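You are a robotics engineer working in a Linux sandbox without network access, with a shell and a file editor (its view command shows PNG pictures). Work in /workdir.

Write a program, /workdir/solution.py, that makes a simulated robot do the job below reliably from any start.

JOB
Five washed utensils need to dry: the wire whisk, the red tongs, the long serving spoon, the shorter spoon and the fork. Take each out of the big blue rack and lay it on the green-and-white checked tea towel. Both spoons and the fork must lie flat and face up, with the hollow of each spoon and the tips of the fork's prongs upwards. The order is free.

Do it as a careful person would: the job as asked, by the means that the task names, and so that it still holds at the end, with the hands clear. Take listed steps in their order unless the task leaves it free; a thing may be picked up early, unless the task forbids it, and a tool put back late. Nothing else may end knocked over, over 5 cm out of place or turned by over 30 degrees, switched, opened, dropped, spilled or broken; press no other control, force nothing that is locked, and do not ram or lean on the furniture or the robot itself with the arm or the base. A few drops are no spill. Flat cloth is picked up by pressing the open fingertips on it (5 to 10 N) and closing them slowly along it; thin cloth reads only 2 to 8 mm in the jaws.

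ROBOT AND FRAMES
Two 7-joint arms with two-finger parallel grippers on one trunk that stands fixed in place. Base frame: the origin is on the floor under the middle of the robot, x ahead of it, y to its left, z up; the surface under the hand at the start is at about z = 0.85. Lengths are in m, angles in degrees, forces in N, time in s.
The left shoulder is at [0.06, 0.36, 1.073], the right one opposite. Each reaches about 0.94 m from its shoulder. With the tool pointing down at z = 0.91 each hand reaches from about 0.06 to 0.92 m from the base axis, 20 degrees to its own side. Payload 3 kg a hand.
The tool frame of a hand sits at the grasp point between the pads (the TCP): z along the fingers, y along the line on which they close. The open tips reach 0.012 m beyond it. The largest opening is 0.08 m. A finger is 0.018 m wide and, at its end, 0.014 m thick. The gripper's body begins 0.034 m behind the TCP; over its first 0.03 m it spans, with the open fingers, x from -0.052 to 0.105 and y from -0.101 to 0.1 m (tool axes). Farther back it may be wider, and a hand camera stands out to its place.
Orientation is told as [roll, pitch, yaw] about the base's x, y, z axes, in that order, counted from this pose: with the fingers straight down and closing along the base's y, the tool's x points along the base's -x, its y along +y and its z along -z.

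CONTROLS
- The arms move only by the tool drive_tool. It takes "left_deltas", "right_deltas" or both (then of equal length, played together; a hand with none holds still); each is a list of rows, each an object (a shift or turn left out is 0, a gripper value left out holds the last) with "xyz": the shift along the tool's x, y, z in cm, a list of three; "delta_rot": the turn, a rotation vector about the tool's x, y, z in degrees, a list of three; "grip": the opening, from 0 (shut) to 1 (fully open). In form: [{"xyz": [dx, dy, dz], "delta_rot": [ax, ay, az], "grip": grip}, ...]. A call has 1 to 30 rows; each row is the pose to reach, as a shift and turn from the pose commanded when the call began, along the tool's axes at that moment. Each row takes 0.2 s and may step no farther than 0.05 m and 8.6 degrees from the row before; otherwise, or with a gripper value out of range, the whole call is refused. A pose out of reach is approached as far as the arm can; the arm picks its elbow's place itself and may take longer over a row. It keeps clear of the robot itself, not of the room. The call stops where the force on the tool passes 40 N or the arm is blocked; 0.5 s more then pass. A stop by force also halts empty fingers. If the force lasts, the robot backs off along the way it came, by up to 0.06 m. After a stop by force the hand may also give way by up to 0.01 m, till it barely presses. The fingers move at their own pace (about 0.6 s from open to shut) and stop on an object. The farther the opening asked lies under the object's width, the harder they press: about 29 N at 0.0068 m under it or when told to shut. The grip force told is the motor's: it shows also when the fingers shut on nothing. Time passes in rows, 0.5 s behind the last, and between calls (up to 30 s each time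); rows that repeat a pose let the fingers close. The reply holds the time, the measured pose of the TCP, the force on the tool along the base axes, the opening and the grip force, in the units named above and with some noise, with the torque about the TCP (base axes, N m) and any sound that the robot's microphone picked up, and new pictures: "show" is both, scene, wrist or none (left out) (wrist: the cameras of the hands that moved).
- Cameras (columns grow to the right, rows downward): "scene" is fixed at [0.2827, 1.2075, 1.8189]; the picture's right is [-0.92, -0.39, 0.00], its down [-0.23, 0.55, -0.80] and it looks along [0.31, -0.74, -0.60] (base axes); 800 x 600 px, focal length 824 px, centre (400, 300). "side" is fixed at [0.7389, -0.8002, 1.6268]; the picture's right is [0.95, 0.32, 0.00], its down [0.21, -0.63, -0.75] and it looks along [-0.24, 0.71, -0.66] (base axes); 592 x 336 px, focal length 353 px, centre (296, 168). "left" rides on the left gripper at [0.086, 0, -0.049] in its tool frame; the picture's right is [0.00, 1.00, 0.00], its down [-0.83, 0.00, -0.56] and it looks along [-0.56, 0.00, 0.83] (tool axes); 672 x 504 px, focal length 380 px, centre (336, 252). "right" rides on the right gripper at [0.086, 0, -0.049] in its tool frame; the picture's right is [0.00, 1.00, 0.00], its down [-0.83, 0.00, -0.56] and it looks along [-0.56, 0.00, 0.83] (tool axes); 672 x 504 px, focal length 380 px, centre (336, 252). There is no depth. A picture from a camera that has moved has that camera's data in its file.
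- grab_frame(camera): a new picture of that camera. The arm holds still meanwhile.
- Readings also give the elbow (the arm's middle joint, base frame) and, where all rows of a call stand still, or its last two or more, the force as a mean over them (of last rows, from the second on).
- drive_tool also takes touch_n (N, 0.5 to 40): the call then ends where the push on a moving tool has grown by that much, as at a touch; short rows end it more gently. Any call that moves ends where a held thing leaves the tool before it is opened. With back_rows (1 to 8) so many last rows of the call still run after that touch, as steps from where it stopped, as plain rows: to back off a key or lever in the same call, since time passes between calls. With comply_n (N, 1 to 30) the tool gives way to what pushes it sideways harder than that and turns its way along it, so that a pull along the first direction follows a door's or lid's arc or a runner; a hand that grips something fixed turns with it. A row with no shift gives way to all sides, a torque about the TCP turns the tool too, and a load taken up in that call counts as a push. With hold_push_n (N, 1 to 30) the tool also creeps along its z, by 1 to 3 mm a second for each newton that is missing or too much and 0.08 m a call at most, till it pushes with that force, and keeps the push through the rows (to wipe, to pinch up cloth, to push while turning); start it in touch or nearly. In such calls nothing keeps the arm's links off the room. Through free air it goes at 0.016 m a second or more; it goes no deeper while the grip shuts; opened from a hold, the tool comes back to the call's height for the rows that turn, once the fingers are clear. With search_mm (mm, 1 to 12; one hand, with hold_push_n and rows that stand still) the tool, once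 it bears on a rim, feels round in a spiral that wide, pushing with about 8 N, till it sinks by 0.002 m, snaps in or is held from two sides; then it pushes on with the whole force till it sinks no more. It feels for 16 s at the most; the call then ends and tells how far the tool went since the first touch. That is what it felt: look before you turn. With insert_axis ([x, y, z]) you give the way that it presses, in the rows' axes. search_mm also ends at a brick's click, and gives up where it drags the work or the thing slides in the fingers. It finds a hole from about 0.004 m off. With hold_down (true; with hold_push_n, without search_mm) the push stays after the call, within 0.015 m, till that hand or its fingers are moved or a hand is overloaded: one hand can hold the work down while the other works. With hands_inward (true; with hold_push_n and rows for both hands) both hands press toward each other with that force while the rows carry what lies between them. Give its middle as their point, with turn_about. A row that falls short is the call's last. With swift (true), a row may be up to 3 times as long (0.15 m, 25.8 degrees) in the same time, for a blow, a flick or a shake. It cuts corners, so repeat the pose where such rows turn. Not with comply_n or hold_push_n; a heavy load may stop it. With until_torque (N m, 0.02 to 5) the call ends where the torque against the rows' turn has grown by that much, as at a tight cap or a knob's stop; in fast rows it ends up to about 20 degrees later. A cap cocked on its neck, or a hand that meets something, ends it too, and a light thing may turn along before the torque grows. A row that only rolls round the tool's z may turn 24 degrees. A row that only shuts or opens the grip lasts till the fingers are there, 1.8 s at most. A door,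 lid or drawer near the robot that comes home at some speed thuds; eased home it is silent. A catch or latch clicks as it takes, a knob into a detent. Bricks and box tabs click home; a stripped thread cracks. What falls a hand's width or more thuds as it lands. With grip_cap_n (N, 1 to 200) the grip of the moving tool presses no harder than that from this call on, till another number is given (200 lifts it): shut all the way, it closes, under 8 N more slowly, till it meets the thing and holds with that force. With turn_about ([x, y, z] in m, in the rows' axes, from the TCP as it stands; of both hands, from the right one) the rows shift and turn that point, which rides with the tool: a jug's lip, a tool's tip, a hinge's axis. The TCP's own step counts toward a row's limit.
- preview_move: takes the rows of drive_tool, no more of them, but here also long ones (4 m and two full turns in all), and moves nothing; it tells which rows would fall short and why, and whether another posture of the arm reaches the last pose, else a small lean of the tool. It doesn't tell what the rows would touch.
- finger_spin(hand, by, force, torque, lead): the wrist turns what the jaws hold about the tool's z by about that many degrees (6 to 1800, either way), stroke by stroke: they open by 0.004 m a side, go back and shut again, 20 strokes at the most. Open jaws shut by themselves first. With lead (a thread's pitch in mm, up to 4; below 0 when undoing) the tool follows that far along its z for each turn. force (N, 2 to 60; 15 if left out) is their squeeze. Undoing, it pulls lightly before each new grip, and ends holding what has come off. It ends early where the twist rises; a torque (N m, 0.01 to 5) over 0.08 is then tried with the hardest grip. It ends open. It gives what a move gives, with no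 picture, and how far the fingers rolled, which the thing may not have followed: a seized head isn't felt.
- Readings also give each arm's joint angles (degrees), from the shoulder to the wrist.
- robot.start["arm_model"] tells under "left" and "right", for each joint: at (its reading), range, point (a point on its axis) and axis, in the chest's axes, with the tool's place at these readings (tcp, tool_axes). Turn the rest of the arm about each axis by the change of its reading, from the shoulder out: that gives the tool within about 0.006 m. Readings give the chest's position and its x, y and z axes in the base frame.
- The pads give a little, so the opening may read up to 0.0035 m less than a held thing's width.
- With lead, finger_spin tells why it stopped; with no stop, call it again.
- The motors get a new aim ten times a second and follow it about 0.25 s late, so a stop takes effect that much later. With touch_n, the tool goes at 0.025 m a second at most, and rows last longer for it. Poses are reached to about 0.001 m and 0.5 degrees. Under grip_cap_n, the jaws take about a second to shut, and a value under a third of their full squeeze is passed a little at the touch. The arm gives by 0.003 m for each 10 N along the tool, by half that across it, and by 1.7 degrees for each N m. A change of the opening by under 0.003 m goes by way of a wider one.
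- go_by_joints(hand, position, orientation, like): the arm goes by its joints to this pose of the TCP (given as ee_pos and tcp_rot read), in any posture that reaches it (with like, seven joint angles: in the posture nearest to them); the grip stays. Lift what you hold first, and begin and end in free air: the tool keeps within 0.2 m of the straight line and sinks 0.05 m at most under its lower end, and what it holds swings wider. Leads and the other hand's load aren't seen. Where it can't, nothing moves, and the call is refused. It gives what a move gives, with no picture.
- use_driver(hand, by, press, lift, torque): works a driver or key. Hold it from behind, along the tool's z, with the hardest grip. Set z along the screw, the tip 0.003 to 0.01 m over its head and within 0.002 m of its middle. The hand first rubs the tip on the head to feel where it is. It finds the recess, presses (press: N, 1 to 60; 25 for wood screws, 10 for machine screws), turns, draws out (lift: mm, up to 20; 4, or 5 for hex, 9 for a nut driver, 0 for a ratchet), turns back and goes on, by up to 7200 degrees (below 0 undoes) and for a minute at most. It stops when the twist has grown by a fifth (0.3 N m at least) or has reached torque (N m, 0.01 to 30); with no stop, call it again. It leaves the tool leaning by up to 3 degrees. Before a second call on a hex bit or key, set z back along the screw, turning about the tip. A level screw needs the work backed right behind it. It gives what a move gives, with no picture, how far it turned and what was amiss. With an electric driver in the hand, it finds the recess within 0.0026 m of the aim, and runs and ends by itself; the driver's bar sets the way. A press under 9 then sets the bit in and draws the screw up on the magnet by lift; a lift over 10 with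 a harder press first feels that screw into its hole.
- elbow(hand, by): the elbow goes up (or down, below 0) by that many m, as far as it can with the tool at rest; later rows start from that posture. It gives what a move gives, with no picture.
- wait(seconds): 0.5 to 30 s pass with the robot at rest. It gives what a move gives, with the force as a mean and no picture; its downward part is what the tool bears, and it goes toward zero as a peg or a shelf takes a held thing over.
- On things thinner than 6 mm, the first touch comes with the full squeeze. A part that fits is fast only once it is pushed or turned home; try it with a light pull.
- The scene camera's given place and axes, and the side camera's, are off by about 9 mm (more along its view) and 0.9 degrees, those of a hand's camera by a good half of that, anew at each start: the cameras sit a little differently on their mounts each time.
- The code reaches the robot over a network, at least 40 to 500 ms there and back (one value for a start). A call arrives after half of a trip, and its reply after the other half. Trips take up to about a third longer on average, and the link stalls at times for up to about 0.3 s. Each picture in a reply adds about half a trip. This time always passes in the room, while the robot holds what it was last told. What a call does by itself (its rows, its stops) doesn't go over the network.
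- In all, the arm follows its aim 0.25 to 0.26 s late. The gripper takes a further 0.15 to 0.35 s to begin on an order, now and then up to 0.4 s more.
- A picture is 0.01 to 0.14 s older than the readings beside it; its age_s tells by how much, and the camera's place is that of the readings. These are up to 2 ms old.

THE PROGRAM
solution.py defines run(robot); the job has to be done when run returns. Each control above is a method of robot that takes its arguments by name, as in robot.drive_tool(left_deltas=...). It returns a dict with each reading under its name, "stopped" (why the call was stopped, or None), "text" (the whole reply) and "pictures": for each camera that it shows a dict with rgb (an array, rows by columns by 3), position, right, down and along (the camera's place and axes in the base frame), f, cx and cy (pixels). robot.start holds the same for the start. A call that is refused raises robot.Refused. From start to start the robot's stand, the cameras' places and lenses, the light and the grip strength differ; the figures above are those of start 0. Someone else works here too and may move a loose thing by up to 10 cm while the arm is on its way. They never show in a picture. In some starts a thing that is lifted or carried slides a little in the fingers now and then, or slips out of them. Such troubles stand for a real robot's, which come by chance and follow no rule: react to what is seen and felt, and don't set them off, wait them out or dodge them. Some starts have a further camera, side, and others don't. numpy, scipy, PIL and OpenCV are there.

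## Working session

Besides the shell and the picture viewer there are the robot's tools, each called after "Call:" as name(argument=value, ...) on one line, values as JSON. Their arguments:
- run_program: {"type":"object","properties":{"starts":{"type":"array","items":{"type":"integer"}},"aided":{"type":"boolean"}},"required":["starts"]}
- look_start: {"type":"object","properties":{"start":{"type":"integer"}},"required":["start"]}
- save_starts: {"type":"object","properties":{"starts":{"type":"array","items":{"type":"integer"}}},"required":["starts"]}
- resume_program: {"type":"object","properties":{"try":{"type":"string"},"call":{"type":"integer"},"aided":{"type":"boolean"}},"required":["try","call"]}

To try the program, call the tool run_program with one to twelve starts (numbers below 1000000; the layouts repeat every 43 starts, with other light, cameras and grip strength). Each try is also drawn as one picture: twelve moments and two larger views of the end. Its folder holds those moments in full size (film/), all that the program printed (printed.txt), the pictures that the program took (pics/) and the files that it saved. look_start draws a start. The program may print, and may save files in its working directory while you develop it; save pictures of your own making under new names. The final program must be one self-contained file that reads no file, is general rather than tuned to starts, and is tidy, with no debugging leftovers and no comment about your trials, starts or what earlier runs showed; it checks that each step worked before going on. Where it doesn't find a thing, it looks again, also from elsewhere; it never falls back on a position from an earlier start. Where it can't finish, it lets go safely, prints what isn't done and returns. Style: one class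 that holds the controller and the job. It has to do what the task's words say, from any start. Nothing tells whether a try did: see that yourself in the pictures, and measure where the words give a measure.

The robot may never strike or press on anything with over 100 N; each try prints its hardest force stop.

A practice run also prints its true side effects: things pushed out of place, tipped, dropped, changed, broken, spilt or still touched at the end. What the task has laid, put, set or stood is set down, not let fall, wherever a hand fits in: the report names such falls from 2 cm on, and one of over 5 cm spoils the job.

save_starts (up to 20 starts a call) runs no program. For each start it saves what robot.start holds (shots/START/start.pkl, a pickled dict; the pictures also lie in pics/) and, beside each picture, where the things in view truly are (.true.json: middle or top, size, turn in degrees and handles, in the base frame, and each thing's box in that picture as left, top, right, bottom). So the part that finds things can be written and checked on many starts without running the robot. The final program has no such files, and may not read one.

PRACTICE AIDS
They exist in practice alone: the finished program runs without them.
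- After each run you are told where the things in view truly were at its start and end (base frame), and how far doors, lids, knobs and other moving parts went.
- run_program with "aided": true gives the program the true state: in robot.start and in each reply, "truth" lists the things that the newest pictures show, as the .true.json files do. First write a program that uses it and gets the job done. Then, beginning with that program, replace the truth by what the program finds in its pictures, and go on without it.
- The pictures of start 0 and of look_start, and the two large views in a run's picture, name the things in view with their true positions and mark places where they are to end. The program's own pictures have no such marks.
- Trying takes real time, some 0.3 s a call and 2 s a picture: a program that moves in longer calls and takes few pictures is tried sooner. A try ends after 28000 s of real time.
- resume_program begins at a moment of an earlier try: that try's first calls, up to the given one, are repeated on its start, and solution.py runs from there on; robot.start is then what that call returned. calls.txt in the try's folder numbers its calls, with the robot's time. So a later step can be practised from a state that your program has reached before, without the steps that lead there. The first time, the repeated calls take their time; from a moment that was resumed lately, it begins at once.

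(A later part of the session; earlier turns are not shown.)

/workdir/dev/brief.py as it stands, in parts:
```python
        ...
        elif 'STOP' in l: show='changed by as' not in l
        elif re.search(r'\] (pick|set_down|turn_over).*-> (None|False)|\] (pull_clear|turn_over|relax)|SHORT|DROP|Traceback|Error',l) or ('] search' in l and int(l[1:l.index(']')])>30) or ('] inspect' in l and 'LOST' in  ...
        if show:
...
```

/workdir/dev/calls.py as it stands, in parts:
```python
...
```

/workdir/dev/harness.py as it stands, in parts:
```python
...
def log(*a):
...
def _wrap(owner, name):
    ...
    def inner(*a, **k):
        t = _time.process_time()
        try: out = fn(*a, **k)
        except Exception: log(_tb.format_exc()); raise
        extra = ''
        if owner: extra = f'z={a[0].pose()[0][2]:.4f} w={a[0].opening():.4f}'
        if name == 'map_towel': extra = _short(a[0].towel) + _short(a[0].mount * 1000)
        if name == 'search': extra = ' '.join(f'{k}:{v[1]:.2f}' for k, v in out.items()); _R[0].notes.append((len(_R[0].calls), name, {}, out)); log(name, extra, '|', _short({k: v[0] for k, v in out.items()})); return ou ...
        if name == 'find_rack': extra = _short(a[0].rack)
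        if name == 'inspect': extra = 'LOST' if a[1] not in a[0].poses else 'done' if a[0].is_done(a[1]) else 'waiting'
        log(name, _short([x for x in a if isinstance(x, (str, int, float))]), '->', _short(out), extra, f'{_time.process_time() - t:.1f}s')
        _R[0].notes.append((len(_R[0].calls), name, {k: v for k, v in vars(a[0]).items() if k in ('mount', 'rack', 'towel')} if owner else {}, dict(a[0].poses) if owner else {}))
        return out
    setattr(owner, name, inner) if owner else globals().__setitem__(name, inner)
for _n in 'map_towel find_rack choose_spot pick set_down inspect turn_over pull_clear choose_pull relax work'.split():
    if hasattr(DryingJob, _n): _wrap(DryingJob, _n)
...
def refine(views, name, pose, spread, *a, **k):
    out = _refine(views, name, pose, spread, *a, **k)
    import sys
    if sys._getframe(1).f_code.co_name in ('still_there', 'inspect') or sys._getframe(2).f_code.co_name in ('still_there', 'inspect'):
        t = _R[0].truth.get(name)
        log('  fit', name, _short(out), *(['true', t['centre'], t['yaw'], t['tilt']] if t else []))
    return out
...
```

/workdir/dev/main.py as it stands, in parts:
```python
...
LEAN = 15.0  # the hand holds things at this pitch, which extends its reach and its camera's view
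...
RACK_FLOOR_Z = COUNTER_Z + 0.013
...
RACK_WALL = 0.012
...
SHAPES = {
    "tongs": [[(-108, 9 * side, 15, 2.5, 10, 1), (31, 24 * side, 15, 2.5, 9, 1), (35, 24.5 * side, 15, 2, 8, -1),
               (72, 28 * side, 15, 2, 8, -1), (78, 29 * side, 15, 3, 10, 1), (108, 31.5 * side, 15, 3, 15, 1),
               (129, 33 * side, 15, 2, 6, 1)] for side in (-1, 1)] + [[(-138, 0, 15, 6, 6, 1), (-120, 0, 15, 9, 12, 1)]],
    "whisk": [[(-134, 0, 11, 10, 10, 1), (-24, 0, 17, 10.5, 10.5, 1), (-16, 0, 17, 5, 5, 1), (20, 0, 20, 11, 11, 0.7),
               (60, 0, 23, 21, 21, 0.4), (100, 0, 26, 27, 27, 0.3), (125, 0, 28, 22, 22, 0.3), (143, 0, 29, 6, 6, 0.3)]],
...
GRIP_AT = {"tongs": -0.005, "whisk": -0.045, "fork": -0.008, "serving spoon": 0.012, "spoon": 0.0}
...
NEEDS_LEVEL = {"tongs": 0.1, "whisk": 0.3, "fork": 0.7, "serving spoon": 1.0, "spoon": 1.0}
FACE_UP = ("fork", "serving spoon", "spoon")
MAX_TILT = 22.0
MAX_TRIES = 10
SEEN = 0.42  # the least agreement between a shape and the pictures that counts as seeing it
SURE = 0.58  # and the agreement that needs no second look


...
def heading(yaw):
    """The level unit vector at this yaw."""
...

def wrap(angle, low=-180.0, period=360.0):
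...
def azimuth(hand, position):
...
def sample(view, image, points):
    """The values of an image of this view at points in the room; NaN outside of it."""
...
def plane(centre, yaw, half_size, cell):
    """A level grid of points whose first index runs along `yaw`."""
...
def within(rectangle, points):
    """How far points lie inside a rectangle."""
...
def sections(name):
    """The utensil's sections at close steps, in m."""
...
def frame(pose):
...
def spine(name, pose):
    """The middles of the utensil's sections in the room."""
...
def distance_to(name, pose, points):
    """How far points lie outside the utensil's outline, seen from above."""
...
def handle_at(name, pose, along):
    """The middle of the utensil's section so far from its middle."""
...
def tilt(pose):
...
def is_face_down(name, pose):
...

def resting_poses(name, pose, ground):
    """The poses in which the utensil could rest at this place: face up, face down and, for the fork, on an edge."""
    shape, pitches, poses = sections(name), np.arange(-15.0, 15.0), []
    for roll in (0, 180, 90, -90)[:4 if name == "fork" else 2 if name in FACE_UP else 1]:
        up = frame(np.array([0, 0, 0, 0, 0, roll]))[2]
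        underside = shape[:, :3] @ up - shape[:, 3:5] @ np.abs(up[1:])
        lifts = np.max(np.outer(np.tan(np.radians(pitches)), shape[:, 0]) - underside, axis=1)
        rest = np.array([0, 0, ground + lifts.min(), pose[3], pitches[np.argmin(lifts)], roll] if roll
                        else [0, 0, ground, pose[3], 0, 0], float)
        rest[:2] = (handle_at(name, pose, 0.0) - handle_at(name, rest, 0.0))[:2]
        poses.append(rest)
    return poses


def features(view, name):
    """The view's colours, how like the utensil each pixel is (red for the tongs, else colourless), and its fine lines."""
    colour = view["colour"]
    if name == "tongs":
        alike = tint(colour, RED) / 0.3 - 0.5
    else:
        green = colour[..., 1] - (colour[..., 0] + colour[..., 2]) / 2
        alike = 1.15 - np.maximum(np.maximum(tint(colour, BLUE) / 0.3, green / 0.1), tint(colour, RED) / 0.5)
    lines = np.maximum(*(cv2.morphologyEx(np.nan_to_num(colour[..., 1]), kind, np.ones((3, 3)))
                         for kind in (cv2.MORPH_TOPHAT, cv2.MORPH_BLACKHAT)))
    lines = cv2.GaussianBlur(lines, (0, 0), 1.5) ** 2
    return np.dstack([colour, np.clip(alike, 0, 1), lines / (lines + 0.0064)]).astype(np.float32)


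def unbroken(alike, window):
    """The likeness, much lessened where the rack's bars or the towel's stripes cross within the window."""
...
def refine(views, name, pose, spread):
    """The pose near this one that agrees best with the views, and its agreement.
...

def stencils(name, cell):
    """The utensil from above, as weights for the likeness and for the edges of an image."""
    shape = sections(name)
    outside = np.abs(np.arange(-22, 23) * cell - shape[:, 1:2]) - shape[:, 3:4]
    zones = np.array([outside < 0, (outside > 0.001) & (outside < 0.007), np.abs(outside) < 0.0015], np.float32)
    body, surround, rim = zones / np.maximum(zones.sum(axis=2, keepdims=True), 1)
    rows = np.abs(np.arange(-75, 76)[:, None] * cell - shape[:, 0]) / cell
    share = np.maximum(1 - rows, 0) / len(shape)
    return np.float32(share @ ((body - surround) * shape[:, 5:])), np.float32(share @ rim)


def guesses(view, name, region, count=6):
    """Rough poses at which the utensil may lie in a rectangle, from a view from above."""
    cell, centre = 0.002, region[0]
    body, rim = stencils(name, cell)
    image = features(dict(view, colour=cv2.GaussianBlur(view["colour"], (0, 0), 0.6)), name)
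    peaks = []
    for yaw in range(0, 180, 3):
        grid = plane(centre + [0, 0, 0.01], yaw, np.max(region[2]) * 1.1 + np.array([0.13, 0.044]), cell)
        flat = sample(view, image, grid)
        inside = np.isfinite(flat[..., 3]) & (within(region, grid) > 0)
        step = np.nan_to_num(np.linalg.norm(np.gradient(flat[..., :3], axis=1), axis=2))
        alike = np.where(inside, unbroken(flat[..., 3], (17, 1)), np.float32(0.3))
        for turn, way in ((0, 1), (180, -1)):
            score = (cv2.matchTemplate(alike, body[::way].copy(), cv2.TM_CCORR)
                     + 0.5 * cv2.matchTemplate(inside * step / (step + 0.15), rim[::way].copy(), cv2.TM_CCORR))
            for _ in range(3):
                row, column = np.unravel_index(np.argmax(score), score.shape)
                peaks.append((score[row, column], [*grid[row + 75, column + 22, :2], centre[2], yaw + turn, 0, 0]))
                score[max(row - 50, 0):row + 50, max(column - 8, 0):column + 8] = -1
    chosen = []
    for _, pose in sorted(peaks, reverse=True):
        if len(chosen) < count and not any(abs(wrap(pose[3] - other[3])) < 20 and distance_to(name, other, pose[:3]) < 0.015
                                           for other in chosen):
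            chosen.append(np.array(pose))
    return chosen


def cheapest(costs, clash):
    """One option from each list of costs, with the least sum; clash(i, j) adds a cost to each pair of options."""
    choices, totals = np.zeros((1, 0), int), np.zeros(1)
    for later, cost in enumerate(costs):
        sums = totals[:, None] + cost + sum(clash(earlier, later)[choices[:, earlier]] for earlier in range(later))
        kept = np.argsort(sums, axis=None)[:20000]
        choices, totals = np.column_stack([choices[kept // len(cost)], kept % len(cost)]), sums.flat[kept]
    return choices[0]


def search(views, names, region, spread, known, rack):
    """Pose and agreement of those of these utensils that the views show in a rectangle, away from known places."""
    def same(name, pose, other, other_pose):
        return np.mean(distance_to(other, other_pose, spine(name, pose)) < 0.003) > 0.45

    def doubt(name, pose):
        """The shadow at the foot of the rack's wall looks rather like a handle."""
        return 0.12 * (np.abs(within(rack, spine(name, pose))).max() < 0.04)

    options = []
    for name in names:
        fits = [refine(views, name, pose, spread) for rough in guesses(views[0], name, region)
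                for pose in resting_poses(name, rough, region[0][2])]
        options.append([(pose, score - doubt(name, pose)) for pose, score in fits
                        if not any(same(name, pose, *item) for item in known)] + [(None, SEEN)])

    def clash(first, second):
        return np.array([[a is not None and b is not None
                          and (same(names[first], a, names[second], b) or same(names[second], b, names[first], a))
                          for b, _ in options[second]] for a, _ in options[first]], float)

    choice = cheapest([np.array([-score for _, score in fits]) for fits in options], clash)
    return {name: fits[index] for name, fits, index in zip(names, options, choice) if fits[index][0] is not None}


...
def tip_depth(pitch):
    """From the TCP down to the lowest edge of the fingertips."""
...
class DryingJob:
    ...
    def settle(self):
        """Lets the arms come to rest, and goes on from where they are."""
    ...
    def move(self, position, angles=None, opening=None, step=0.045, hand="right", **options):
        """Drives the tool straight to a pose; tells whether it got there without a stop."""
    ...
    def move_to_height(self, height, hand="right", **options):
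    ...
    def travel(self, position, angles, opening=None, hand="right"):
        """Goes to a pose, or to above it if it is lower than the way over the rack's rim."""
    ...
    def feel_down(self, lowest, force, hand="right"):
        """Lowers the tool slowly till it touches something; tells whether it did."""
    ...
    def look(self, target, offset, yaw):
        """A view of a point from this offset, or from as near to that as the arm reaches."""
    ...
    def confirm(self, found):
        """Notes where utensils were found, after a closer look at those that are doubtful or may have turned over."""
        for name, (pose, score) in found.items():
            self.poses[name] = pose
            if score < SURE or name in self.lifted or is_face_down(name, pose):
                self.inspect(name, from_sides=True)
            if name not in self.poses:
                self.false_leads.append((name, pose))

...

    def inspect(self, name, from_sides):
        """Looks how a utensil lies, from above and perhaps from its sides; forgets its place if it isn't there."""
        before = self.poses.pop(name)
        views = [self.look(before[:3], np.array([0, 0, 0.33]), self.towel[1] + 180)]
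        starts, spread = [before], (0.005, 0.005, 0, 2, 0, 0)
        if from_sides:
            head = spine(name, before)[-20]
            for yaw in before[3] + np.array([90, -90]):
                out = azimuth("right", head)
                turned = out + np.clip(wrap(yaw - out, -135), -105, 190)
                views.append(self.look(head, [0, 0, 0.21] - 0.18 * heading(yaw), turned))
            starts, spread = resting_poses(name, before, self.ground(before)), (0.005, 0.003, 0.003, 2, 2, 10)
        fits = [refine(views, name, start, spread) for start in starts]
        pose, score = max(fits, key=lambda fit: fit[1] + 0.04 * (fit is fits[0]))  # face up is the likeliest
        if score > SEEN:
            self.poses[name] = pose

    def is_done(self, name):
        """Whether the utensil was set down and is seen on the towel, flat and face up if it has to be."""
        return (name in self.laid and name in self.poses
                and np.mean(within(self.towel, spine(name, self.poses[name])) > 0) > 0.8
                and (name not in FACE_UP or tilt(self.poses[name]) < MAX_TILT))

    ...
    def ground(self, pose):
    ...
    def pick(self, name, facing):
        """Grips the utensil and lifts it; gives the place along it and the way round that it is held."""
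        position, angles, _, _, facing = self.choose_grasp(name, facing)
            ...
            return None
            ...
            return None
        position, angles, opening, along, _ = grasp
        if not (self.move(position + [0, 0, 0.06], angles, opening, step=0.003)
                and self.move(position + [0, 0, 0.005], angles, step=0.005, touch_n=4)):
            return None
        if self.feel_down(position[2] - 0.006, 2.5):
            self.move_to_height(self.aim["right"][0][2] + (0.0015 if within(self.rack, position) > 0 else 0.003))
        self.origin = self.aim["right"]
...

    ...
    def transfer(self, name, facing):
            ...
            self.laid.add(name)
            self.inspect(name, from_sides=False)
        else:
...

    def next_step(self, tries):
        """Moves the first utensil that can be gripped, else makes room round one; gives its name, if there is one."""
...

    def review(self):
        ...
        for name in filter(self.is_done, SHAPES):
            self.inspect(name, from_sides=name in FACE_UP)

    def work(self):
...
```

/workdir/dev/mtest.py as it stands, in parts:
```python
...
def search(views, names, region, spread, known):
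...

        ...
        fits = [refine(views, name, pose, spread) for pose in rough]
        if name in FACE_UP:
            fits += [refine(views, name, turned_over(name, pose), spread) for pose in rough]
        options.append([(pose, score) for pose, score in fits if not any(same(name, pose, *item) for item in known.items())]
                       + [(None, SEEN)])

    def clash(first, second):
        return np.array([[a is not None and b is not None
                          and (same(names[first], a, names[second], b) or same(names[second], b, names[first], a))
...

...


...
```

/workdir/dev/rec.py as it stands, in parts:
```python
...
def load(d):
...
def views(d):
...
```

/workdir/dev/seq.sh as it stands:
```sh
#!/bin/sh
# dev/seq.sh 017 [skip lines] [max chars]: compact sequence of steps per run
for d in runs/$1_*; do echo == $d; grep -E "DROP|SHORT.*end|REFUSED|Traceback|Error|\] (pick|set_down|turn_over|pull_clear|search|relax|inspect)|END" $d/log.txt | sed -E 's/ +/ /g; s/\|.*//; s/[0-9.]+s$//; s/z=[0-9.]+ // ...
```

Call:
run_program(starts=[20,21,22], aided=true)

```text
start 20: the program ran to its end; ended at 878 s after 401 calls; force stops 0; side effects: fork was dropped, not set down; picture: runs/017_start20/film.png
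truly, at the start (base frame, m): whisk middle [0.63, -0.43, 0.89], turned -90.0 degrees; checked tea towel middle [0.474, 0.05, 0.858]; tongs middle [0.575, -0.425, 0.878], turned -90.0 degrees; serving spoon middle [0.49, -0.43, 0.874], turned -90.0 degrees; spoon middle [0.42, -0.43, 0.872], turned -90.0 degrees; fork middle [0.35, -0.43, 0.874], turned -90.0 degrees; blue cup rack middle [0.49, -0.45, 0.901], turned -90.0 degrees; wine glass middle [0.84, -0.16, 0.952], turned -90.0 degrees; tumbler middle [0.79, 0.1, 0.896], turned -90.0 degrees; spray bottle trigger middle [0.97, -0.483, 1.075], turned to -0.0 degrees (shut 0.0, open 20.0); espresso cup middle [0.78, -0.05, 0.878], turned -110.0 degrees; used side plate middle [0.86, -0.3, 0.86], turned -90.0 degrees
truly, at the end (base frame, m): whisk middle [0.483, -0.076, 0.878], turned 5.0 degrees; checked tea towel middle [0.474, 0.049, 0.855]; tongs middle [0.471, 0.071, 0.867], turned 7.0 degrees; serving spoon middle [0.45, 0.213, 0.863], turned 8.0 degrees; spoon middle [0.424, 0.167, 0.86], turned -175.0 degrees; fork middle [0.463, -0.037, 0.863], turned -174.0 degrees; blue cup rack middle [0.49, -0.45, 0.901], turned -90.0 degrees; tea-stained mug middle [0.562, 0.61, 0.897], turned 85.0 degrees
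truly, parts that move: spray bottle trigger turns from 0 (shut) to 20 (open) degrees: -0 at the start, -0 to -0 on the way, -0 at the end; middle bench drawer slides from 0 (shut) to 400 (open) mm: 0 at the start, 0 to 0 on the way, 0 at the end; right bench drawer slides from 0 (shut) to 400 (open) mm: 0 at the start, 0 to 0 on the way, 0 at the end
All five utensils lie on the towel.

start 21: the program ran to its end; ended at 722 s after 394 calls; force stops 0; side effects: fork was dropped, not set down; dessert spoon was dropped, not set down; picture: runs/017_start21/film.png
truly, at the start (base frame, m): whisk middle [0.68, -0.28, 0.89], turned -90.0 degrees; checked tea towel middle [0.524, 0.2, 0.858]; tongs middle [0.625, -0.275, 0.878], turned -90.0 degrees; serving spoon middle [0.54, -0.28, 0.874], turned -90.0 degrees; spoon middle [0.47, -0.28, 0.872], turned -90.0 degrees; fork middle [0.4, -0.28, 0.874], turned -90.0 degrees; blue cup rack middle [0.54, -0.3, 0.901], turned -90.0 degrees; wine glass middle [0.89, -0.01, 0.952], turned -90.0 degrees; spray bottle trigger middle [1.02, -0.333, 1.075], turned to -0.0 degrees (shut 0.0, open 20.0); middle bench drawer middle [0.468, 0.21, 0.713], slid to 0.0 (shut 0.0, open 0.4); saucer middle [0.875, -0.426, 0.879], turned -89.0 degrees; used side plate middle [0.91, -0.15, 0.86], turned -90.0 degrees; saucer middle [0.875, -0.425, 0.872], turned -78.0 degrees
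truly, at the end (base frame, m): whisk middle [0.535, 0.067, 0.878], turned 6.0 degrees; checked tea towel middle [0.523, 0.201, 0.856]; tongs middle [0.518, 0.229, 0.867], turned 6.0 degrees; serving spoon middle [0.507, 0.319, 0.862], turned 5.0 degrees; spoon middle [0.506, 0.108, 0.862], turned -174.0 degrees; fork middle [0.471, 0.354, 0.863], turned -171.0 degrees; blue cup rack middle [0.54, -0.3, 0.901], turned -90.0 degrees
truly, parts that move: spray bottle trigger turns from 0 (shut) to 20 (open) degrees: -0 at the start, -0 to -0 on the way, -0 at the end; middle bench drawer slides from 0 (shut) to 400 (open) mm: 0 at the start, 0 to 0 on the way, 0 at the end; right bench drawer slides from 0 (shut) to 400 (open) mm: 0 at the start, 0 to 0 on the way, 0 at the end
All five utensils lie on the towel.

start 22: the program ran to its end; ended at 1176 s after 580 calls; force stops 0; side effects: fork was dropped, not set down; picture: runs/017_start22/film.png
truly, at the start (base frame, m): whisk middle [0.63, -0.48, 0.89], turned -90.0 degrees; checked tea towel middle [0.474, 0.0, 0.858]; tongs middle [0.575, -0.475, 0.878], turned -90.0 degrees; serving spoon middle [0.49, -0.48, 0.874], turned -90.0 degrees; spoon middle [0.42, -0.48, 0.872], turned -90.0 degrees; fork middle [0.35, -0.48, 0.874], turned -90.0 degrees; blue cup rack middle [0.49, -0.5, 0.901], turned -90.0 degrees
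truly, at the end (base frame, m): whisk middle [0.481, -0.126, 0.878], turned 5.0 degrees; checked tea towel middle [0.474, -0.003, 0.856]; tongs middle [0.471, 0.022, 0.867], turned 8.0 degrees; serving spoon middle [0.611, -0.46, 0.914], turned 180.0 degrees; spoon middle [0.427, 0.112, 0.86], turned -174.0 degrees; fork middle [0.618, -0.538, 0.872], turned -172.0 degrees; blue cup rack middle [0.49, -0.5, 0.901], turned -90.0 degrees; tea-stained mug middle [0.562, 0.56, 0.897], turned 85.0 degrees
truly, parts that move: middle bench drawer slides from 0 (shut) to 400 (open) mm: 0 at the start, 0 to 0 on the way, 0 at the end; right bench drawer slides from 0 (shut) to 400 (open) mm: 0 at the start, 0 to 0 on the way, 0 at the end; left bench drawer slides from 0 (shut) to 400 (open) mm: 0 at the start, 0 to 0 on the way, 0 at the end
Not laid on the towel: fork, serving spoon
```

```bash
cd /workdir; dev/seq.sh 017
```

```text
== runs/017_start20
99 pick fork -1 -0.008 -1 w069 ;103 DROP fork -102;113 search fork:0.84 SV:0.76 spoon:0.77 ;123 insp fork waiting ;135 pick SV 1 0.012 1 w086 ;139 DROP SV 88;149 search fork:0.80 SV:0.73 spoon:0.78 ;159 insp fork waiting ;169 insp SV waiting ;181 pick SV 1 0.012 1 w084 ;195 set SV right True;198 insp SV done ;211 pick spoon -1 0 -1 w071 ;215 DROP spoon 93;225 search fork:0.84 spoon:0.81 ;235 insp fork waiting ;244 insp spoon waiting ;256 pick spoon -1 0 -1 w072 ;270 set spoon right True;273 insp spoon done ;280 pull_clear fork 0.07825 None w001 ;287 search fork:0.91 ;297 insp fork waiting ;309 pick fork -1 0.004 1 w063 ;313 DROP fork -95;323 search fork:0.99 ;333 insp fork waiting ;345 pick fork -1 -0.008 -1 w070 ;359 set fork right True;362 insp fork done ;368 insp tongs done ;371 insp whisk done ;381 insp fork done ;390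 insp SV done ;400 insp spoon done ;401 END clock 877.5 cpu 67 {'tongs': 0, 'whisk': 0, 'fork': 1, 'SV': 17, 'spoon': 6};

== runs/017_start21
99 pick fork -1 -0.008 -1 w068 ;103 DROP fork 104;113 search fork:1.08 SV:0.88 spoon:0.81 ;123 insp fork waiting ;135 pick fork -1 0.004 1 w062 ;139 DROP fork -93;149 search fork:0.71 SV:0.82 spoon:0.80 ;159 insp fork waiting ;171 pick fork -1 -0.008 -1 w068 ;185 set fork right True;188 insp fork done ;200 pick SV 1 0.012 1 w086 ;204 DROP SV 102;214 search SV:0.85 spoon:0.82 ;224 insp SV waiting ;236 pick SV 1 0.012 1 w086 ;250 set SV right True;253 insp SV done ;266 pick spoon -1 0 -1 w064 ;270 DROP spoon 90;280 search spoon:0.89 ;290 insp spoon waiting ;297 pull_clear spoon 0.04947 None w001 ;304 search spoon:0.89 ;314 insp spoon waiting ;326 pick spoon -1 -0.035 -1 w088 ;339 turn_over spoon -1 True w797 ;349 set spoon left True;353 insp spoon done ;359 insp tongs done ;362 insp whisk done ;372 insp fork done ;383 insp SV done ;393 insp spoon done ;394 END clock 722.4 cpu 61 {'tongs': 1, 'whisk': 5, 'fork': 1, 'SV': 0, 'spoon': 16};

== runs/017_start22
99 pick fork -1 -0.008 -1 w069 ;103 DROP fork -103;113 search fork:0.46 SV:0.77 spoon:0.75 ;123 insp fork LOST ;130 search fork:0.44 ;139 insp fork LOST ;145 search ;151 search fork:0.57 ;160 insp fork waiting ;172 pick SV 1 0.012 1 w087 ;176 DROP SV -97;186 search SV:0.89 spoon:0.76 ;196 insp SV waiting ;203 pick SV 1 None w341 ;210 search SV:0.92 spoon:0.74 ;220 insp SV waiting ;227 pick SV 1 None w334 ;234 search SV:0.88 spoon:0.76 ;244 insp SV waiting ;256 pick spoon -1 0 -1 w068 ;260 DROP spoon -99;270 search SV:0.86 spoon:0.83 ;280 insp SV waiting ;289 insp spoon waiting ;301 pick spoon -1 0 -1 w068 ;315 set spoon right True;318 insp spoon done ;325 pick SV 1 None w338 ;332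 search SV:0.87 ;333 SHORT row 12 row 12: joint 3, 7 at its end; short by 0.007 m and 5.0 deg;338 relax right None w801 ;348 insp SV waiting ;355 pick SV 1 None w343 ;362 search SV:0.90 ;372 insp SV waiting ;376 pick SV 1 None w799 ;383 search SV:0.90 ;384 SHORT row 12 row 12: joint 3, 7 at its end; short by 0.007 m and 4.0 deg;389 relax right None w799 ;399 insp SV waiting ;406 pick SV 1 None w336 ;413 search SV:0.89 ;423 insp SV waiting ;430 pick SV 1 None w340 ;437 search SV:0.90 ;438 SHORT row 12 row 12: joint 3, 7 at its end; short by 0.007 m and 5.0 deg;443 relax right None w801 ;453 insp SV waiting ;460 pick SV 1 None w342 ;467 search SV:0.86 ;477 insp SV waiting ;484 pick SV 1 None w339 ;491 search SV:0.92 ;492 SHORT row 12 row 12: joint 3, 7 at its end; short by 0.007 m and 4.0 deg;497 relax right None w800 ;507 insp SV waiting ;513 insp tongs done ;516 insp whisk done ;525 insp spoon done ;531 insp tongs done ;534 insp whisk done ;543 insp spoon done ;549 insp tongs done ;552 insp whisk done ;561 insp spoon done ;567 insp tongs done ;570 insp whisk done ;579 insp spoon done ;580 END clock 1176.3 cpu 109 {'tongs': 0, 'whisk': 0, 'fork': 99, 'SV': 23, 'spoon': 4};
```

```bash
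cd /workdir
python3 - <<'E'
import pickle,numpy as np,glob
def hist(d,name,a=0,b=10**6):
    C=pickle.load(open(f'/workdir/runs/{d}/rec.pkl','rb')); last=None; out=[]
    for i,(n,k,o) in enumerate(C):
        for t in o.get('truth') or []:
            if t['name']==name and a<=i<=b and (last is None or abs(t['tilt']-last)>1):
                last=t['tilt']; out.append(f"{i}:{t['tilt']}(z{o.get('right_ee_pos',[0,0,0])[2]:.3f},w{o.get('right_gripper_width',0)*1000:.0f})")
    print(d,name,' '.join(out))
hist('017_start20','serving spoon',140); hist('017_start21','spoon',272); hist('017_start20','spoon',216); hist('017_start21','serving spoon',205)
hist('013_start12','spoon'); hist('013_start12','serving spoon')
E
grep -E "^\[(390|400)\].*fit" runs/017_start20/log.txt | cut -c1-150; grep -E "^\[(383|393)\].*fit" runs/017_start21/log.txt | cut -c1-150; grep -E "^\[(113|151|160)\]" runs/017_start22/log.txt | cut -c1-170
```

```text
017_start20 serving spoon 140:74(z1.050,w50) 143:17(z1.150,w50)
017_start21 spoon 272:177(z1.051,w50) 294:173(z0.880,w0) 298:177(z1.018,w0) 328:167(z1.150,w9) 329:89(z1.152,w9) 339:15(z1.200,w80) 340:1(z1.200,w80) 347:16(z1.200,w80)
017_start20 spoon 216:88(z1.050,w51) 218:8(z1.149,w51) 219:0(z1.151,w51) 268:6(z0.868,w19)
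017_start21 serving spoon 205:75(z1.050,w50) 207:80(z1.150,w50) 208:2(z1.150,w50) 209:0(z1.159,w80)
013_start12 spoon 0:0(z1.175,w80) 178:2(z0.878,w7) 182:17(z1.149,w0) 205:92(z1.150,w2) 214:14(z0.877,w7) 215:16(z0.877,w19)
013_start12 serving spoon 0:0(z1.175,w80) 130:4(z1.151,w9) 132:7(z1.150,w8) 139:2(z0.868,w8) 142:7(z0.869,w22) 143:10(z0.895,w22)
[390]   fit serving spoon ([0.4501,0.2163,0.8514,7.9,0.6,11.1] 0.5415) true [0.45, 0.213, 0.863] 8.0 17
[390]   fit serving spoon ([0.4532,0.2137,0.8653,7.3,-4.1,179.8] 0.4033) true [0.45, 0.213, 0.863] 8.0 17
[400]   fit spoon ([0.4264,0.1682,0.851,185.1,0.7,4.6] 0.7078) true [0.424, 0.167, 0.86] -175.0 6
[400]   fit spoon ([0.4325,0.1667,0.8674,186.3,-6.8,171.] 0.5257) true [0.424, 0.167, 0.86] -175.0 6
[383]   fit serving spoon ([0.5077,0.3174,0.8514,4.8,-2.2,-0.6] 0.6743) true [0.507, 0.319, 0.862] 5.0 0
[383]   fit serving spoon ([0.5054,0.3126,0.8732,3.3,-8.8,207.1] 0.6541) true [0.507, 0.319, 0.862] 5.0 0
[393]   fit spoon ([0.509,0.1069,0.8516,185.6,1.5,10.7] 0.6609) true [0.506, 0.108, 0.862] -174.0 16
[393]   fit spoon ([0.5086,0.1082,0.864,185.7,-4.7,175.3] 0.5753) true [0.506, 0.108, 0.862] -174.0 16
[113] search fork:0.46 serving spoon:0.77 spoon:0.75 | {fork:[0.2609,-0.5553,0.8616,271.4,0.6,0.] serving spoon:[0.4886,-0.4785,0.862,269.7,-0.7,0.] spoon:[0.419,-0.4772,
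[151] search fork:0.57 | {fork:[0.4673,-0.0199,0.8449,1.6,2.5,-13.]}
[160]   fit fork ([0.4708,-0.0154,0.8443,3.2,-3.1,7.1] 0.3325) true [0.621, -0.533, 0.872] 178.0 99
[160]   fit fork ([0.4762,-0.0181,0.8615,2.1,-5.9,196.1] 0.4309) true [0.621, -0.533, 0.872] 178.0 99
[160]   fit fork ([0.4732,-0.0058,0.864,-1.8,0.6,98.8] 0.3774) true [0.621, -0.533, 0.872] 178.0 99
[160]   fit fork ([0.4748,-0.0263,0.858,5.3,-2.7,-103.6] 0.3818) true [0.621, -0.533, 0.872] 178.0 99
[160] inspect (fork) -> None waiting 0.7s
[160] choose_spot (serving spoon) -> (1 [0.4523,0.1547,0.854,5.9,0.,0.]) z=1.0258 w=0.0799 0.5s
```

```bash
cd /workdir; python3 dev/pc.py 3 017_start22:110 017_start22:186 017_start22:193; python3 dev/calls.py 017_start22 197 203 | cut -c1-130; grep -E "^\[(196|200)\].*fit" runs/017_start22/log.txt | cut -c1-150; python3 - <<'E'
import glob,re,collections,sys
sys.path.insert(0,'/workdir/dev')
from main import *
R=collections.defaultdict(set)
for d in sorted(glob.glob('/workdir/runs/01[3-7]_*')):
    L=open(d+'/log.txt').read()
    for c,name in re.findall(r'\[(\d+)\] inspect \((fork|spoon|serving spoon)\)',L):
        fits=re.findall(rf'\[{c}\]   fit {name} \(\[(.*?)\] (\S+)\) true \[(.*?)\] \S+ (\S+)',L)
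        if len(fits)<2: continue
        p,s,t,tl=fits[0]; p=np.array(eval(p))
        if int(tl)<40 and p[2]<0.858 and np.linalg.norm(p[:2]-eval(t)[:2])<0.02: R[name].add((int(tl),round(tilt(p)),round(float(s),2)))
for n in R: print(n,' '.join(f'{a}>{b}({c})' for a,b,c in sorted({r[:2]:r for r in R[n]}.values())))
E
```

```text
197 drive {'right_deltas': 15} r:[0.599,-0.459,1.02] [0,15,-1] w0.0803 F[1,0,0]  
198 drive {'right_deltas': 4} r:[0.598,-0.46,0.948] [0,15,0] w0.0803 F[0,0,-1]  
199 wait {'seconds': 0.5} r:[0.598,-0.46,0.948] [0,15,0] w0.0803 F[0,1,1]  
200 grab_ {'camera': 'right'}   
201 drive {'right_deltas': 5} r:[0.605,-0.459,0.937] [0,15,-2] w0.0341 F[0,0,0]  
202 drive {'right_deltas': 12, 'touch_n': 4} r:[0.606,-0.459,0.905] [0,15,-2] w0.0341 F[0,0,1] stopped in row 9 (right hand): the 
203 wait {'seconds': 0.5} r:[0.606,-0.459,0.905] [0,15,-2] w0.0341 F[0,0,1]  
[196]   fit serving spoon ([0.6116,-0.4623,0.8612,179.1,0.8,3.7] 0.4566) true [0.612, -0.46, 0.914] 180.0 23
[196]   fit serving spoon ([0.6091,-0.461,0.8822,178.4,-5.,179.1] 0.4592) true [0.612, -0.46, 0.914] 180.0 23
[200]   fit serving spoon ([0.6176,-0.4604,0.8612,178.1,0.8,3.7] 0.6001) true [0.612, -0.46, 0.914] 180.0 23
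[200]   fit serving spoon ([0.591,-0.46,0.8612,179.2,0.8,3.7] 0.6462) true [0.612, -0.46, 0.914] 180.0 23
fork 1>0(0.75) 1>1(0.8) 1>2(0.78) 1>9(0.49) 2>3(0.67) 3>3(0.66) 4>4(0.68)
serving spoon 0>2(0.67) 1>1(0.55) 1>5(0.62) 2>1(0.62) 2>3(0.62) 2>4(0.62) 2>5(0.62) 3>2(0.62) 3>3(0.65) 3>4(0.64) 5>3(0.63) 5>5(0.63) 7>3(0.65) 7>5(0.63) 7>6(0.63) 9>8(0.7) 10>8(0.67) 17>11(0.54)
spoon 1>4(0.73) 2>3(0.73) 3>1(0.67) 3>2(0.75) 3>4(0.74) 4>4(0.71) 4>6(0.74) 5>3(0.73) 5>6(0.74) 5>7(0.74) 6>5(0.71) 6>6(0.64) 7>4(0.78) 16>10(0.69) 16>11(0.66)
```

View /workdir/dev/v.png

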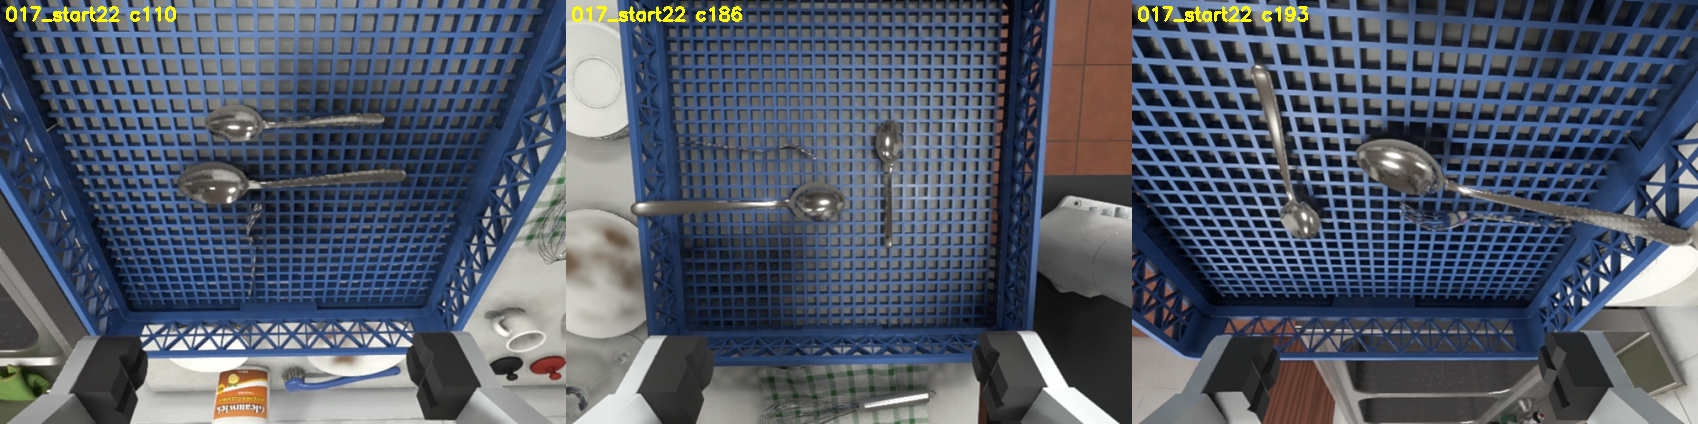

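```bash
cd /workdir; cat > dev/t23.py <<'E'
import sys; sys.path.insert(0,'dev')
from rec import *
import main
from main import *
np.set_printoptions(precision=3,suppress=True,linewidth=200)
V,info=views('runs/017_start22'); rack=info['rack']
def at(c,n): return [v for v in V if v['call']<=c][-n:]
for c in (196,220,348):
    vs=at(c,3); before=np.array([0.6116,-0.4623,0.863,179.1,0,0]); out=[]
    for rest in resting_poses('serving spoon',before,RACK_FLOOR_Z):
        for lean in (0,18,-18):
            p,s=refine(vs,'serving spoon',rest+[0,0,0.134*abs(np.sin(np.radians(lean))),0,lean,0],(0.005,0.003,0.003+0.003*bool(lean),2,2+2*bool(lean),10)); out.append(f'{s:.2f}({p[4]:.0f},{tilt(p):.0f})')
    print(c,' '.join(out))
floor=np.array([*rack[0][:2],RACK_FLOOR_Z]),rack[1],rack[2]-RACK_WALL
def test(V,c,floor):
    vs=[v for v in V if v['call']<=c][-2:][::-1]; T=vs[0]['truth']['fork']; tp=np.array([*T['centre'][:2],0.863,T['yaw'],0,0])
    fits=[refine(vs,'fork',p,(0.008,0.002,0.001,2,0.5,0)) for p in resting_poses('fork',tp,RACK_FLOOR_Z)]
    best=max(fits,key=lambda f:f[1])[0]
    print(c,'true-start',[round(s,2) for p,s in fits],'per view',[round(refine([v],'fork',best,np.zeros(6))[1],2) for v in vs],
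      'guess rank',[[i for i,g in enumerate(guesses(v,'fork',floor,30)) if distance_to('fork',tp,g[:3])<0.015 and abs(wrap(g[3]-tp[3],-90,180))<12] for v in vs])
for c in (113,145,332,362): test(V,c,floor)
V,info=views('runs/014_start3'); rack=info['rack']; floor=np.array([*rack[0][:2],RACK_FLOOR_Z]),rack[1],rack[2]-RACK_WALL
for c in (145,157,380,392): test(V,c,floor)
E
python3 dev/t23.py
```

```text
196 0.47(2,8) 0.83(22,22) 0.42(-26,27) 0.46(-3,177) 0.63(8,172) 0.40(-33,147)
220 0.48(2,5) 0.80(22,22) 0.40(-26,26) 0.46(-5,174) 0.65(8,169) 0.41(-32,147)
348 0.47(3,10) 0.83(22,22) 0.40(-22,23) 0.46(-3,177) 0.63(8,172) 0.40(-36,144)
113 true-start [np.float64(0.47), np.float64(0.45), np.float64(0.67), np.float64(0.4)] per view [np.float64(0.68), np.float64(0.63)] guess rank [[], [26]]
145 true-start [np.float64(0.56), np.float64(0.44), np.float64(0.67), np.float64(0.44)] per view [np.float64(0.66), np.float64(0.63)] guess rank [[], [4, 5]]
332 true-start [np.float64(0.41), np.float64(0.42), np.float64(0.62), np.float64(0.42)] per view [np.float64(0.57), np.float64(0.64)] guess rank [[24, 27], [29]]
362 true-start [np.float64(0.4), np.float64(0.41), np.float64(0.63), np.float64(0.3)] per view [np.float64(0.56), np.float64(0.67)] guess rank [[18], [13]]
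145 true-start [np.float64(0.53), np.float64(0.42), np.float64(0.45), np.float64(0.62)] per view [np.float64(0.48), np.float64(1.07)] guess rank [[], []]
157 true-start [np.float64(0.61), np.float64(0.49), np.float64(0.45), np.float64(0.58)] per view [np.float64(0.5), np.float64(0.7)] guess rank [[], [4, 5]]
380 true-start [np.float64(0.61), np.float64(0.54), np.float64(0.51), np.float64(0.77)] per view [np.float64(0.66), np.float64(1.07)] guess rank [[9, 13], []]
392 true-start [np.float64(0.63), np.float64(0.5), np.float64(0.5), np.float64(0.57)] per view [np.float64(0.54), np.float64(0.69)] guess rank [[19], [1, 2]]
```

```bash
cd /workdir; cp dev/main.py dev/main_v5.py; python3 - <<'E'
s=open('/workdir/dev/main.py').read()
def rep(a,b,n=1):
    global s
    assert s.count(a)==n,(s.count(a),a)
    s=s.replace(a,b)
rep('''FACE_UP = ("fork", "serving spoon", "spoon")
MAX_TILT = 22.0
''','''RESTING_ROLLS = {"tongs": (0,), "whisk": (0,), "fork": (0, 180, 90, -90), "serving spoon": (0, 180), "spoon": (0, 180)}
FACE_UP = ("fork", "serving spoon", "spoon")
ROCKED_TILT = 8.0  # a spoon that seems to lean more is patted flat
MAX_TILT = 16.0  # and what seems to lean more than this is laid anew
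''')
rep('SEEN = 0.42  # the least agreement between a shape and the pictures that counts as seeing it\nSURE = 0.58  # and the agreement that needs no second look',
    'SEEN = 0.42  # the least agreement between a shape and the pictures that counts as seeing it\nCONFIRMED = 0.46  # the least that a closer look has to give\nSURE = 0.58  # the agreement that needs no closer look')
a=s.index('def resting_poses('); b=s.index('def features(')
s=s[:a]+'''def rolled(name, roll):
    """The sections of the utensil rolled about its length: their middles' y and z, and their half width and height."""
    shape, turn = sections(name), frame(np.array([0, 0, 0, 0, 0, roll]))[1:, 1:]
    return shape[:, 1:3] @ turn.T, shape[:, 3:5] @ np.abs(turn.T)


def resting_pose(name, pose, ground, roll):
    """The pose in which the utensil would rest at this place with this roll."""
    (middles, halves), pitches = rolled(name, roll), np.arange(-15.0, 15.0) if roll else np.zeros(1)
    lifts = np.max(np.outer(np.tan(np.radians(pitches)), sections(name)[:, 0]) + halves[:, 1] - middles[:, 1], axis=1)
    rest = np.array([0, 0, ground + (lifts.min() if roll else 0), pose[3], pitches[np.argmin(lifts)], roll])
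    rest[:2] = (handle_at(name, pose, 0.0) - handle_at(name, rest, 0.0))[:2]
    return rest


def propped(name, pose):
    """The two poses in which one end of the resting utensil is raised onto something."""
    return [pose + [0, 0, sections(name)[:, 0].max() * np.sin(np.radians(18)), 0, pitch, 0] for pitch in (-18, 18)]


'''+s[b:]
rep('''def stencils(name, cell):
    """The utensil from above, as weights for the likeness and for the edges of an image."""
    shape = sections(name)
    outside = np.abs(np.arange(-22, 23) * cell - shape[:, 1:2]) - shape[:, 3:4]
''','''def stencils(name, roll, cell):
    """The utensil from above, as weights for the likeness and for the edges of an image."""
    shape, (middles, halves) = sections(name), rolled(name, roll)
    outside = np.abs(np.arange(-22, 23) * cell - middles[:, :1]) - np.maximum(halves[:, :1], 0.6 * cell)
''')
a=s.index('def guesses('); b=s.index('def cheapest(')
s=s[:a]+'''def guesses(view, name, region, count=6):
    """Rough poses at which the utensil may lie in a rectangle, from a view from above; so many for each roll."""
    cell, centre = 0.002, region[0]
    weights = {roll: stencils(name, roll, cell) for roll in RESTING_ROLLS[name]}
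    image = features(dict(view, colour=cv2.GaussianBlur(view["colour"], (0, 0), 0.6)), name)
    peaks = []
    for yaw in range(0, 180, 3):
        grid = plane(centre + [0, 0, 0.01], yaw, np.max(region[2]) * 1.1 + np.array([0.13, 0.044]), cell)
        flat = sample(view, image, grid)
        inside = np.isfinite(flat[..., 3]) & (within(region, grid) > 0)
        step = np.nan_to_num(np.linalg.norm(np.gradient(flat[..., :3], axis=1), axis=2))
        edges = inside * step / (step + 0.15)
        alike = [np.where(inside, unbroken(flat[..., 3], (run, 1)), np.float32(0.3)) for run in (17, 5)]
        for (roll, (body, rim)), way in itertools.product(weights.items(), (1, -1)):
            score = (cv2.matchTemplate(alike[abs(roll) == 90], body[::way, ::way].copy(), cv2.TM_CCORR)
                     + 0.5 * cv2.matchTemplate(edges, rim[::way, ::way].copy(), cv2.TM_CCORR))
            for _ in range(3):
                row, column = np.unravel_index(np.argmax(score), score.shape)
                peaks.append((score[row, column], [*grid[row + 75, column + 22], yaw + 90 - 90 * way, 0, roll]))
                score[max(row - 50, 0):row + 50, max(column - 8, 0):column + 8] = -1
    chosen = {roll: [] for roll in weights}
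    for _, pose in sorted(peaks, reverse=True):
        others = chosen[pose[5]]
        if len(others) < count and not any(abs(wrap(pose[3] - other[3])) < 20 and distance_to(name, other, pose[:3]) < 0.015
                                           for other in others):
            others.append(np.array(pose))
    return [resting_pose(name, pose, centre[2], roll) for roll, poses in chosen.items() for pose in poses]


'''+s[b:]
rep('''        fits = [refine(views, name, pose, spread) for rough in guesses(views[0], name, region)
                for pose in resting_poses(name, rough, region[0][2])]
''','''        fits = [refine(views, name, pose, spread) for pose in guesses(views[0], name, region)]
''')
rep('or is_face_down(name, pose):\n                self.inspect','or tilt(pose) > MAX_TILT:\n                self.inspect')
a=s.index('    def inspect('); b=s.index('    def is_done(')
s=s[:a]+'''    def glance(self, name):
        """Looks from above whether a utensil lies where it should; forgets its place if it isn't there."""
        before = self.poses.pop(name)
        view = self.look(before[:3], np.array([0, 0, 0.33]), self.towel[1] + 180)
        pose, score = refine([view], name, before, (0.005, 0.005, 0, 2, 0, 0))
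        if score > SEEN:
            self.poses[name] = pose

    def inspect(self, name):
        """Looks from above and from both sides how a utensil lies; forgets its place if it isn't there."""
        before = self.poses.pop(name)
        head = spine(name, before)[-20]
        views, out = [self.look(before[:3], np.array([0, 0, 0.33]), self.towel[1] + 180)], azimuth("right", head)
        for yaw in before[3] + np.array([90, -90]):
            views.append(self.look(head, [0, 0, 0.21] - 0.18 * heading(yaw), out + np.clip(wrap(yaw - out, -135), -105, 190)))
        rests = [resting_pose(name, before, self.ground(before), roll) for roll in RESTING_ROLLS[name]]
        fits = [refine(views, name, rest, (0.005, 0.003, 0.003, 2, 2, 10)) for rest in rests]
        fits += [refine(views, name, start, (0.005, 0.003, 0.006, 2, 4, 10))
                 for rest in rests[:2] for start in propped(name, rest)]
        pose, score = max(fits, key=lambda fit: fit[1] + 0.04 * (tilt(fit[0]) < MAX_TILT))  # flat and face up is likeliest
        if score > CONFIRMED:
            self.poses[name] = pose

'''+s[b:]
rep('self.inspect(name, from_sides=True)','self.inspect(name)')
rep('self.inspect(name, from_sides=False)','self.glance(name)')
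rep('''            self.inspect(name, from_sides=name in FACE_UP)
''','''            if name in FACE_UP:
                self.inspect(name)
                self.pat_flat(name)
            else:
                self.glance(name)
        self.poses = {name: self.poses[name] for name in filter(self.is_done, SHAPES)}
''')
rep('''    def next_step(self''','''    def pat_flat(self, name):
        """Presses lightly on the handle of a laid spoon that has rocked onto the side of its bowl, and looks again."""
        if not self.is_done(name) or abs(self.poses[name][5]) < ROCKED_TILT:
            return
        handle, yaw = handle_at(name, self.poses[name], GRIP_AT[name] - 0.02), self.poses[name][3]
        position, angles = handle + [0, 0, tip_depth(LEAN)], (wrap(yaw, self.towel[1] + 90, 180), LEAN, 0)
        if self.travel(position, angles, 0.0) and self.move(position + [0, 0, 0.05], angles, step=0.02):
            self.settle()
            if self.move(position + [0, 0, 0.01], angles, step=0.004, touch_n=2):
                self.feel_down(position[2] - 0.012, 2)
            self.move_to_height(position[2] + 0.012, step=0.002)
        self.inspect(name)

    def next_step(self''')
rep('''        if not (self.move(position + [0, 0, 0.06], angles, opening, step=0.003)
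                and self.move(position + [0, 0, 0.005], angles, step=0.005, touch_n=4)):
            return None
        if self.feel_down(position[2] - 0.006, 2.5):
''','''        if not (self.move(position + [0, 0, 0.06], angles, opening, step=0.003)
                and self.move(position + [0, 0, 0.005], angles, step=0.005, touch_n=4)):
            return None
        if self.feel_down(position[2] - 0.006, 2.5):
''')
open('/workdir/dev/main.py','w').write(s)
h=open('/workdir/dev/harness.py').read()
h=h.replace("set_down inspect turn_over","set_down inspect glance turn_over").replace("if name == 'inspect':","if name in ('inspect', 'glance'):").replace("('still_there', 'inspect')","('still_there', 'inspect', 'glance')")
open('/workdir/dev/harness.py','w').write(h)
E
sed -i 's/relax|inspect)/relax|inspect|glance)/' dev/seq.sh; sed -i "s/('] inspect' in l and 'LOST' in l)/'LOST' in l/" dev/brief.py
cat > dev/t24.py <<'E'
import sys,time; sys.path.insert(0,'dev')
from rec import *
from main import *
def test(d,cs,names):
    V,info=views('runs/'+d); rack=info['rack']; floor=np.array([*rack[0][:2],RACK_FLOOR_Z]),rack[1],rack[2]-RACK_WALL
    for c in cs:
        if c is None: c=[v['call'] for v in V][7]
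        vs=[v for v in V if v['call']<=c][-2:][::-1]; t=time.process_time(); T=vs[0]['truth']
        R=search(vs,names,floor,(0.008,0.002,0.001,2,0.5,0),[],rack)
        print(d,c,' '.join(f"{n[:3]} {s:.2f} err{np.linalg.norm(p[:2]-T[n]['centre'][:2])*1000:.0f} tilt{tilt(p):.0f}/{T[n]['tilt']};" for n,(p,s) in R.items()),f'{time.process_time()-t:.0f}s')
test('017_start22',(113,145),list(FACE_UP)); test('017_start22',(332,362),['fork','serving spoon']); test('014_start3',(145,157),list(FACE_UP)); test('014_start3',(380,392),['fork','spoon'])
for d in ('013_start1','013_start10','013_start14','017_start21'): test(d,(None,),list(SHAPES))
E
python3 dev/t24.py
```

```text
017_start22 113 for 0.45 err361 tilt0/99; ser 0.76 err2 tilt1/0; spo 0.73 err4 tilt0/0; 14s
017_start22 145 ser 0.81 err4 tilt0/0; spo 0.82 err3 tilt1/0; 14s
017_start22 332 for 0.45 err357 tilt0/99; ser 0.87 err5 tilt0/23; 10s
017_start22 362 for 0.44 err358 tilt0/99; ser 0.90 err5 tilt0/23; 11s
014_start3 145 for 0.46 err57 tilt0/99; ser 0.70 err1 tilt0/14; spo 0.76 err4 tilt1/17; 15s
014_start3 157 for 0.43 err104 tilt90/99; ser 0.69 err1 tilt1/14; spo 0.86 err2 tilt1/17; 14s
014_start3 380 for 0.55 err327 tilt90/99; spo 0.50 err109 tilt173/14; 11s
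014_start3 392 for 0.54 err314 tilt2/99; spo 0.45 err104 tilt1/14; 11s
013_start1 25 ton 1.10 err16 tilt0/0; whi 0.82 err3 tilt1/0; for 0.69 err1 tilt1/0; ser 0.74 err3 tilt1/0; spo 0.66 err3 tilt1/0; 23s
013_start10 25 ton 1.10 err16 tilt0/0; whi 0.95 err2 tilt3/0; for 0.92 err1 tilt0/0; ser 0.92 err1 tilt0/0; spo 0.87 err1 tilt0/0; 23s
013_start14 25 ton 1.13 err15 tilt0/0; whi 0.95 err0 tilt0/0; for 0.83 err2 tilt1/0; ser 0.91 err2 tilt0/0; spo 0.84 err3 tilt0/0; 22s
017_start21 25 ton 1.13 err15 tilt0/0; whi 1.01 err3 tilt1/0; for 0.86 err1 tilt1/0; ser 0.87 err0 tilt1/0; spo 0.82 err2 tilt1/0; 21s
```

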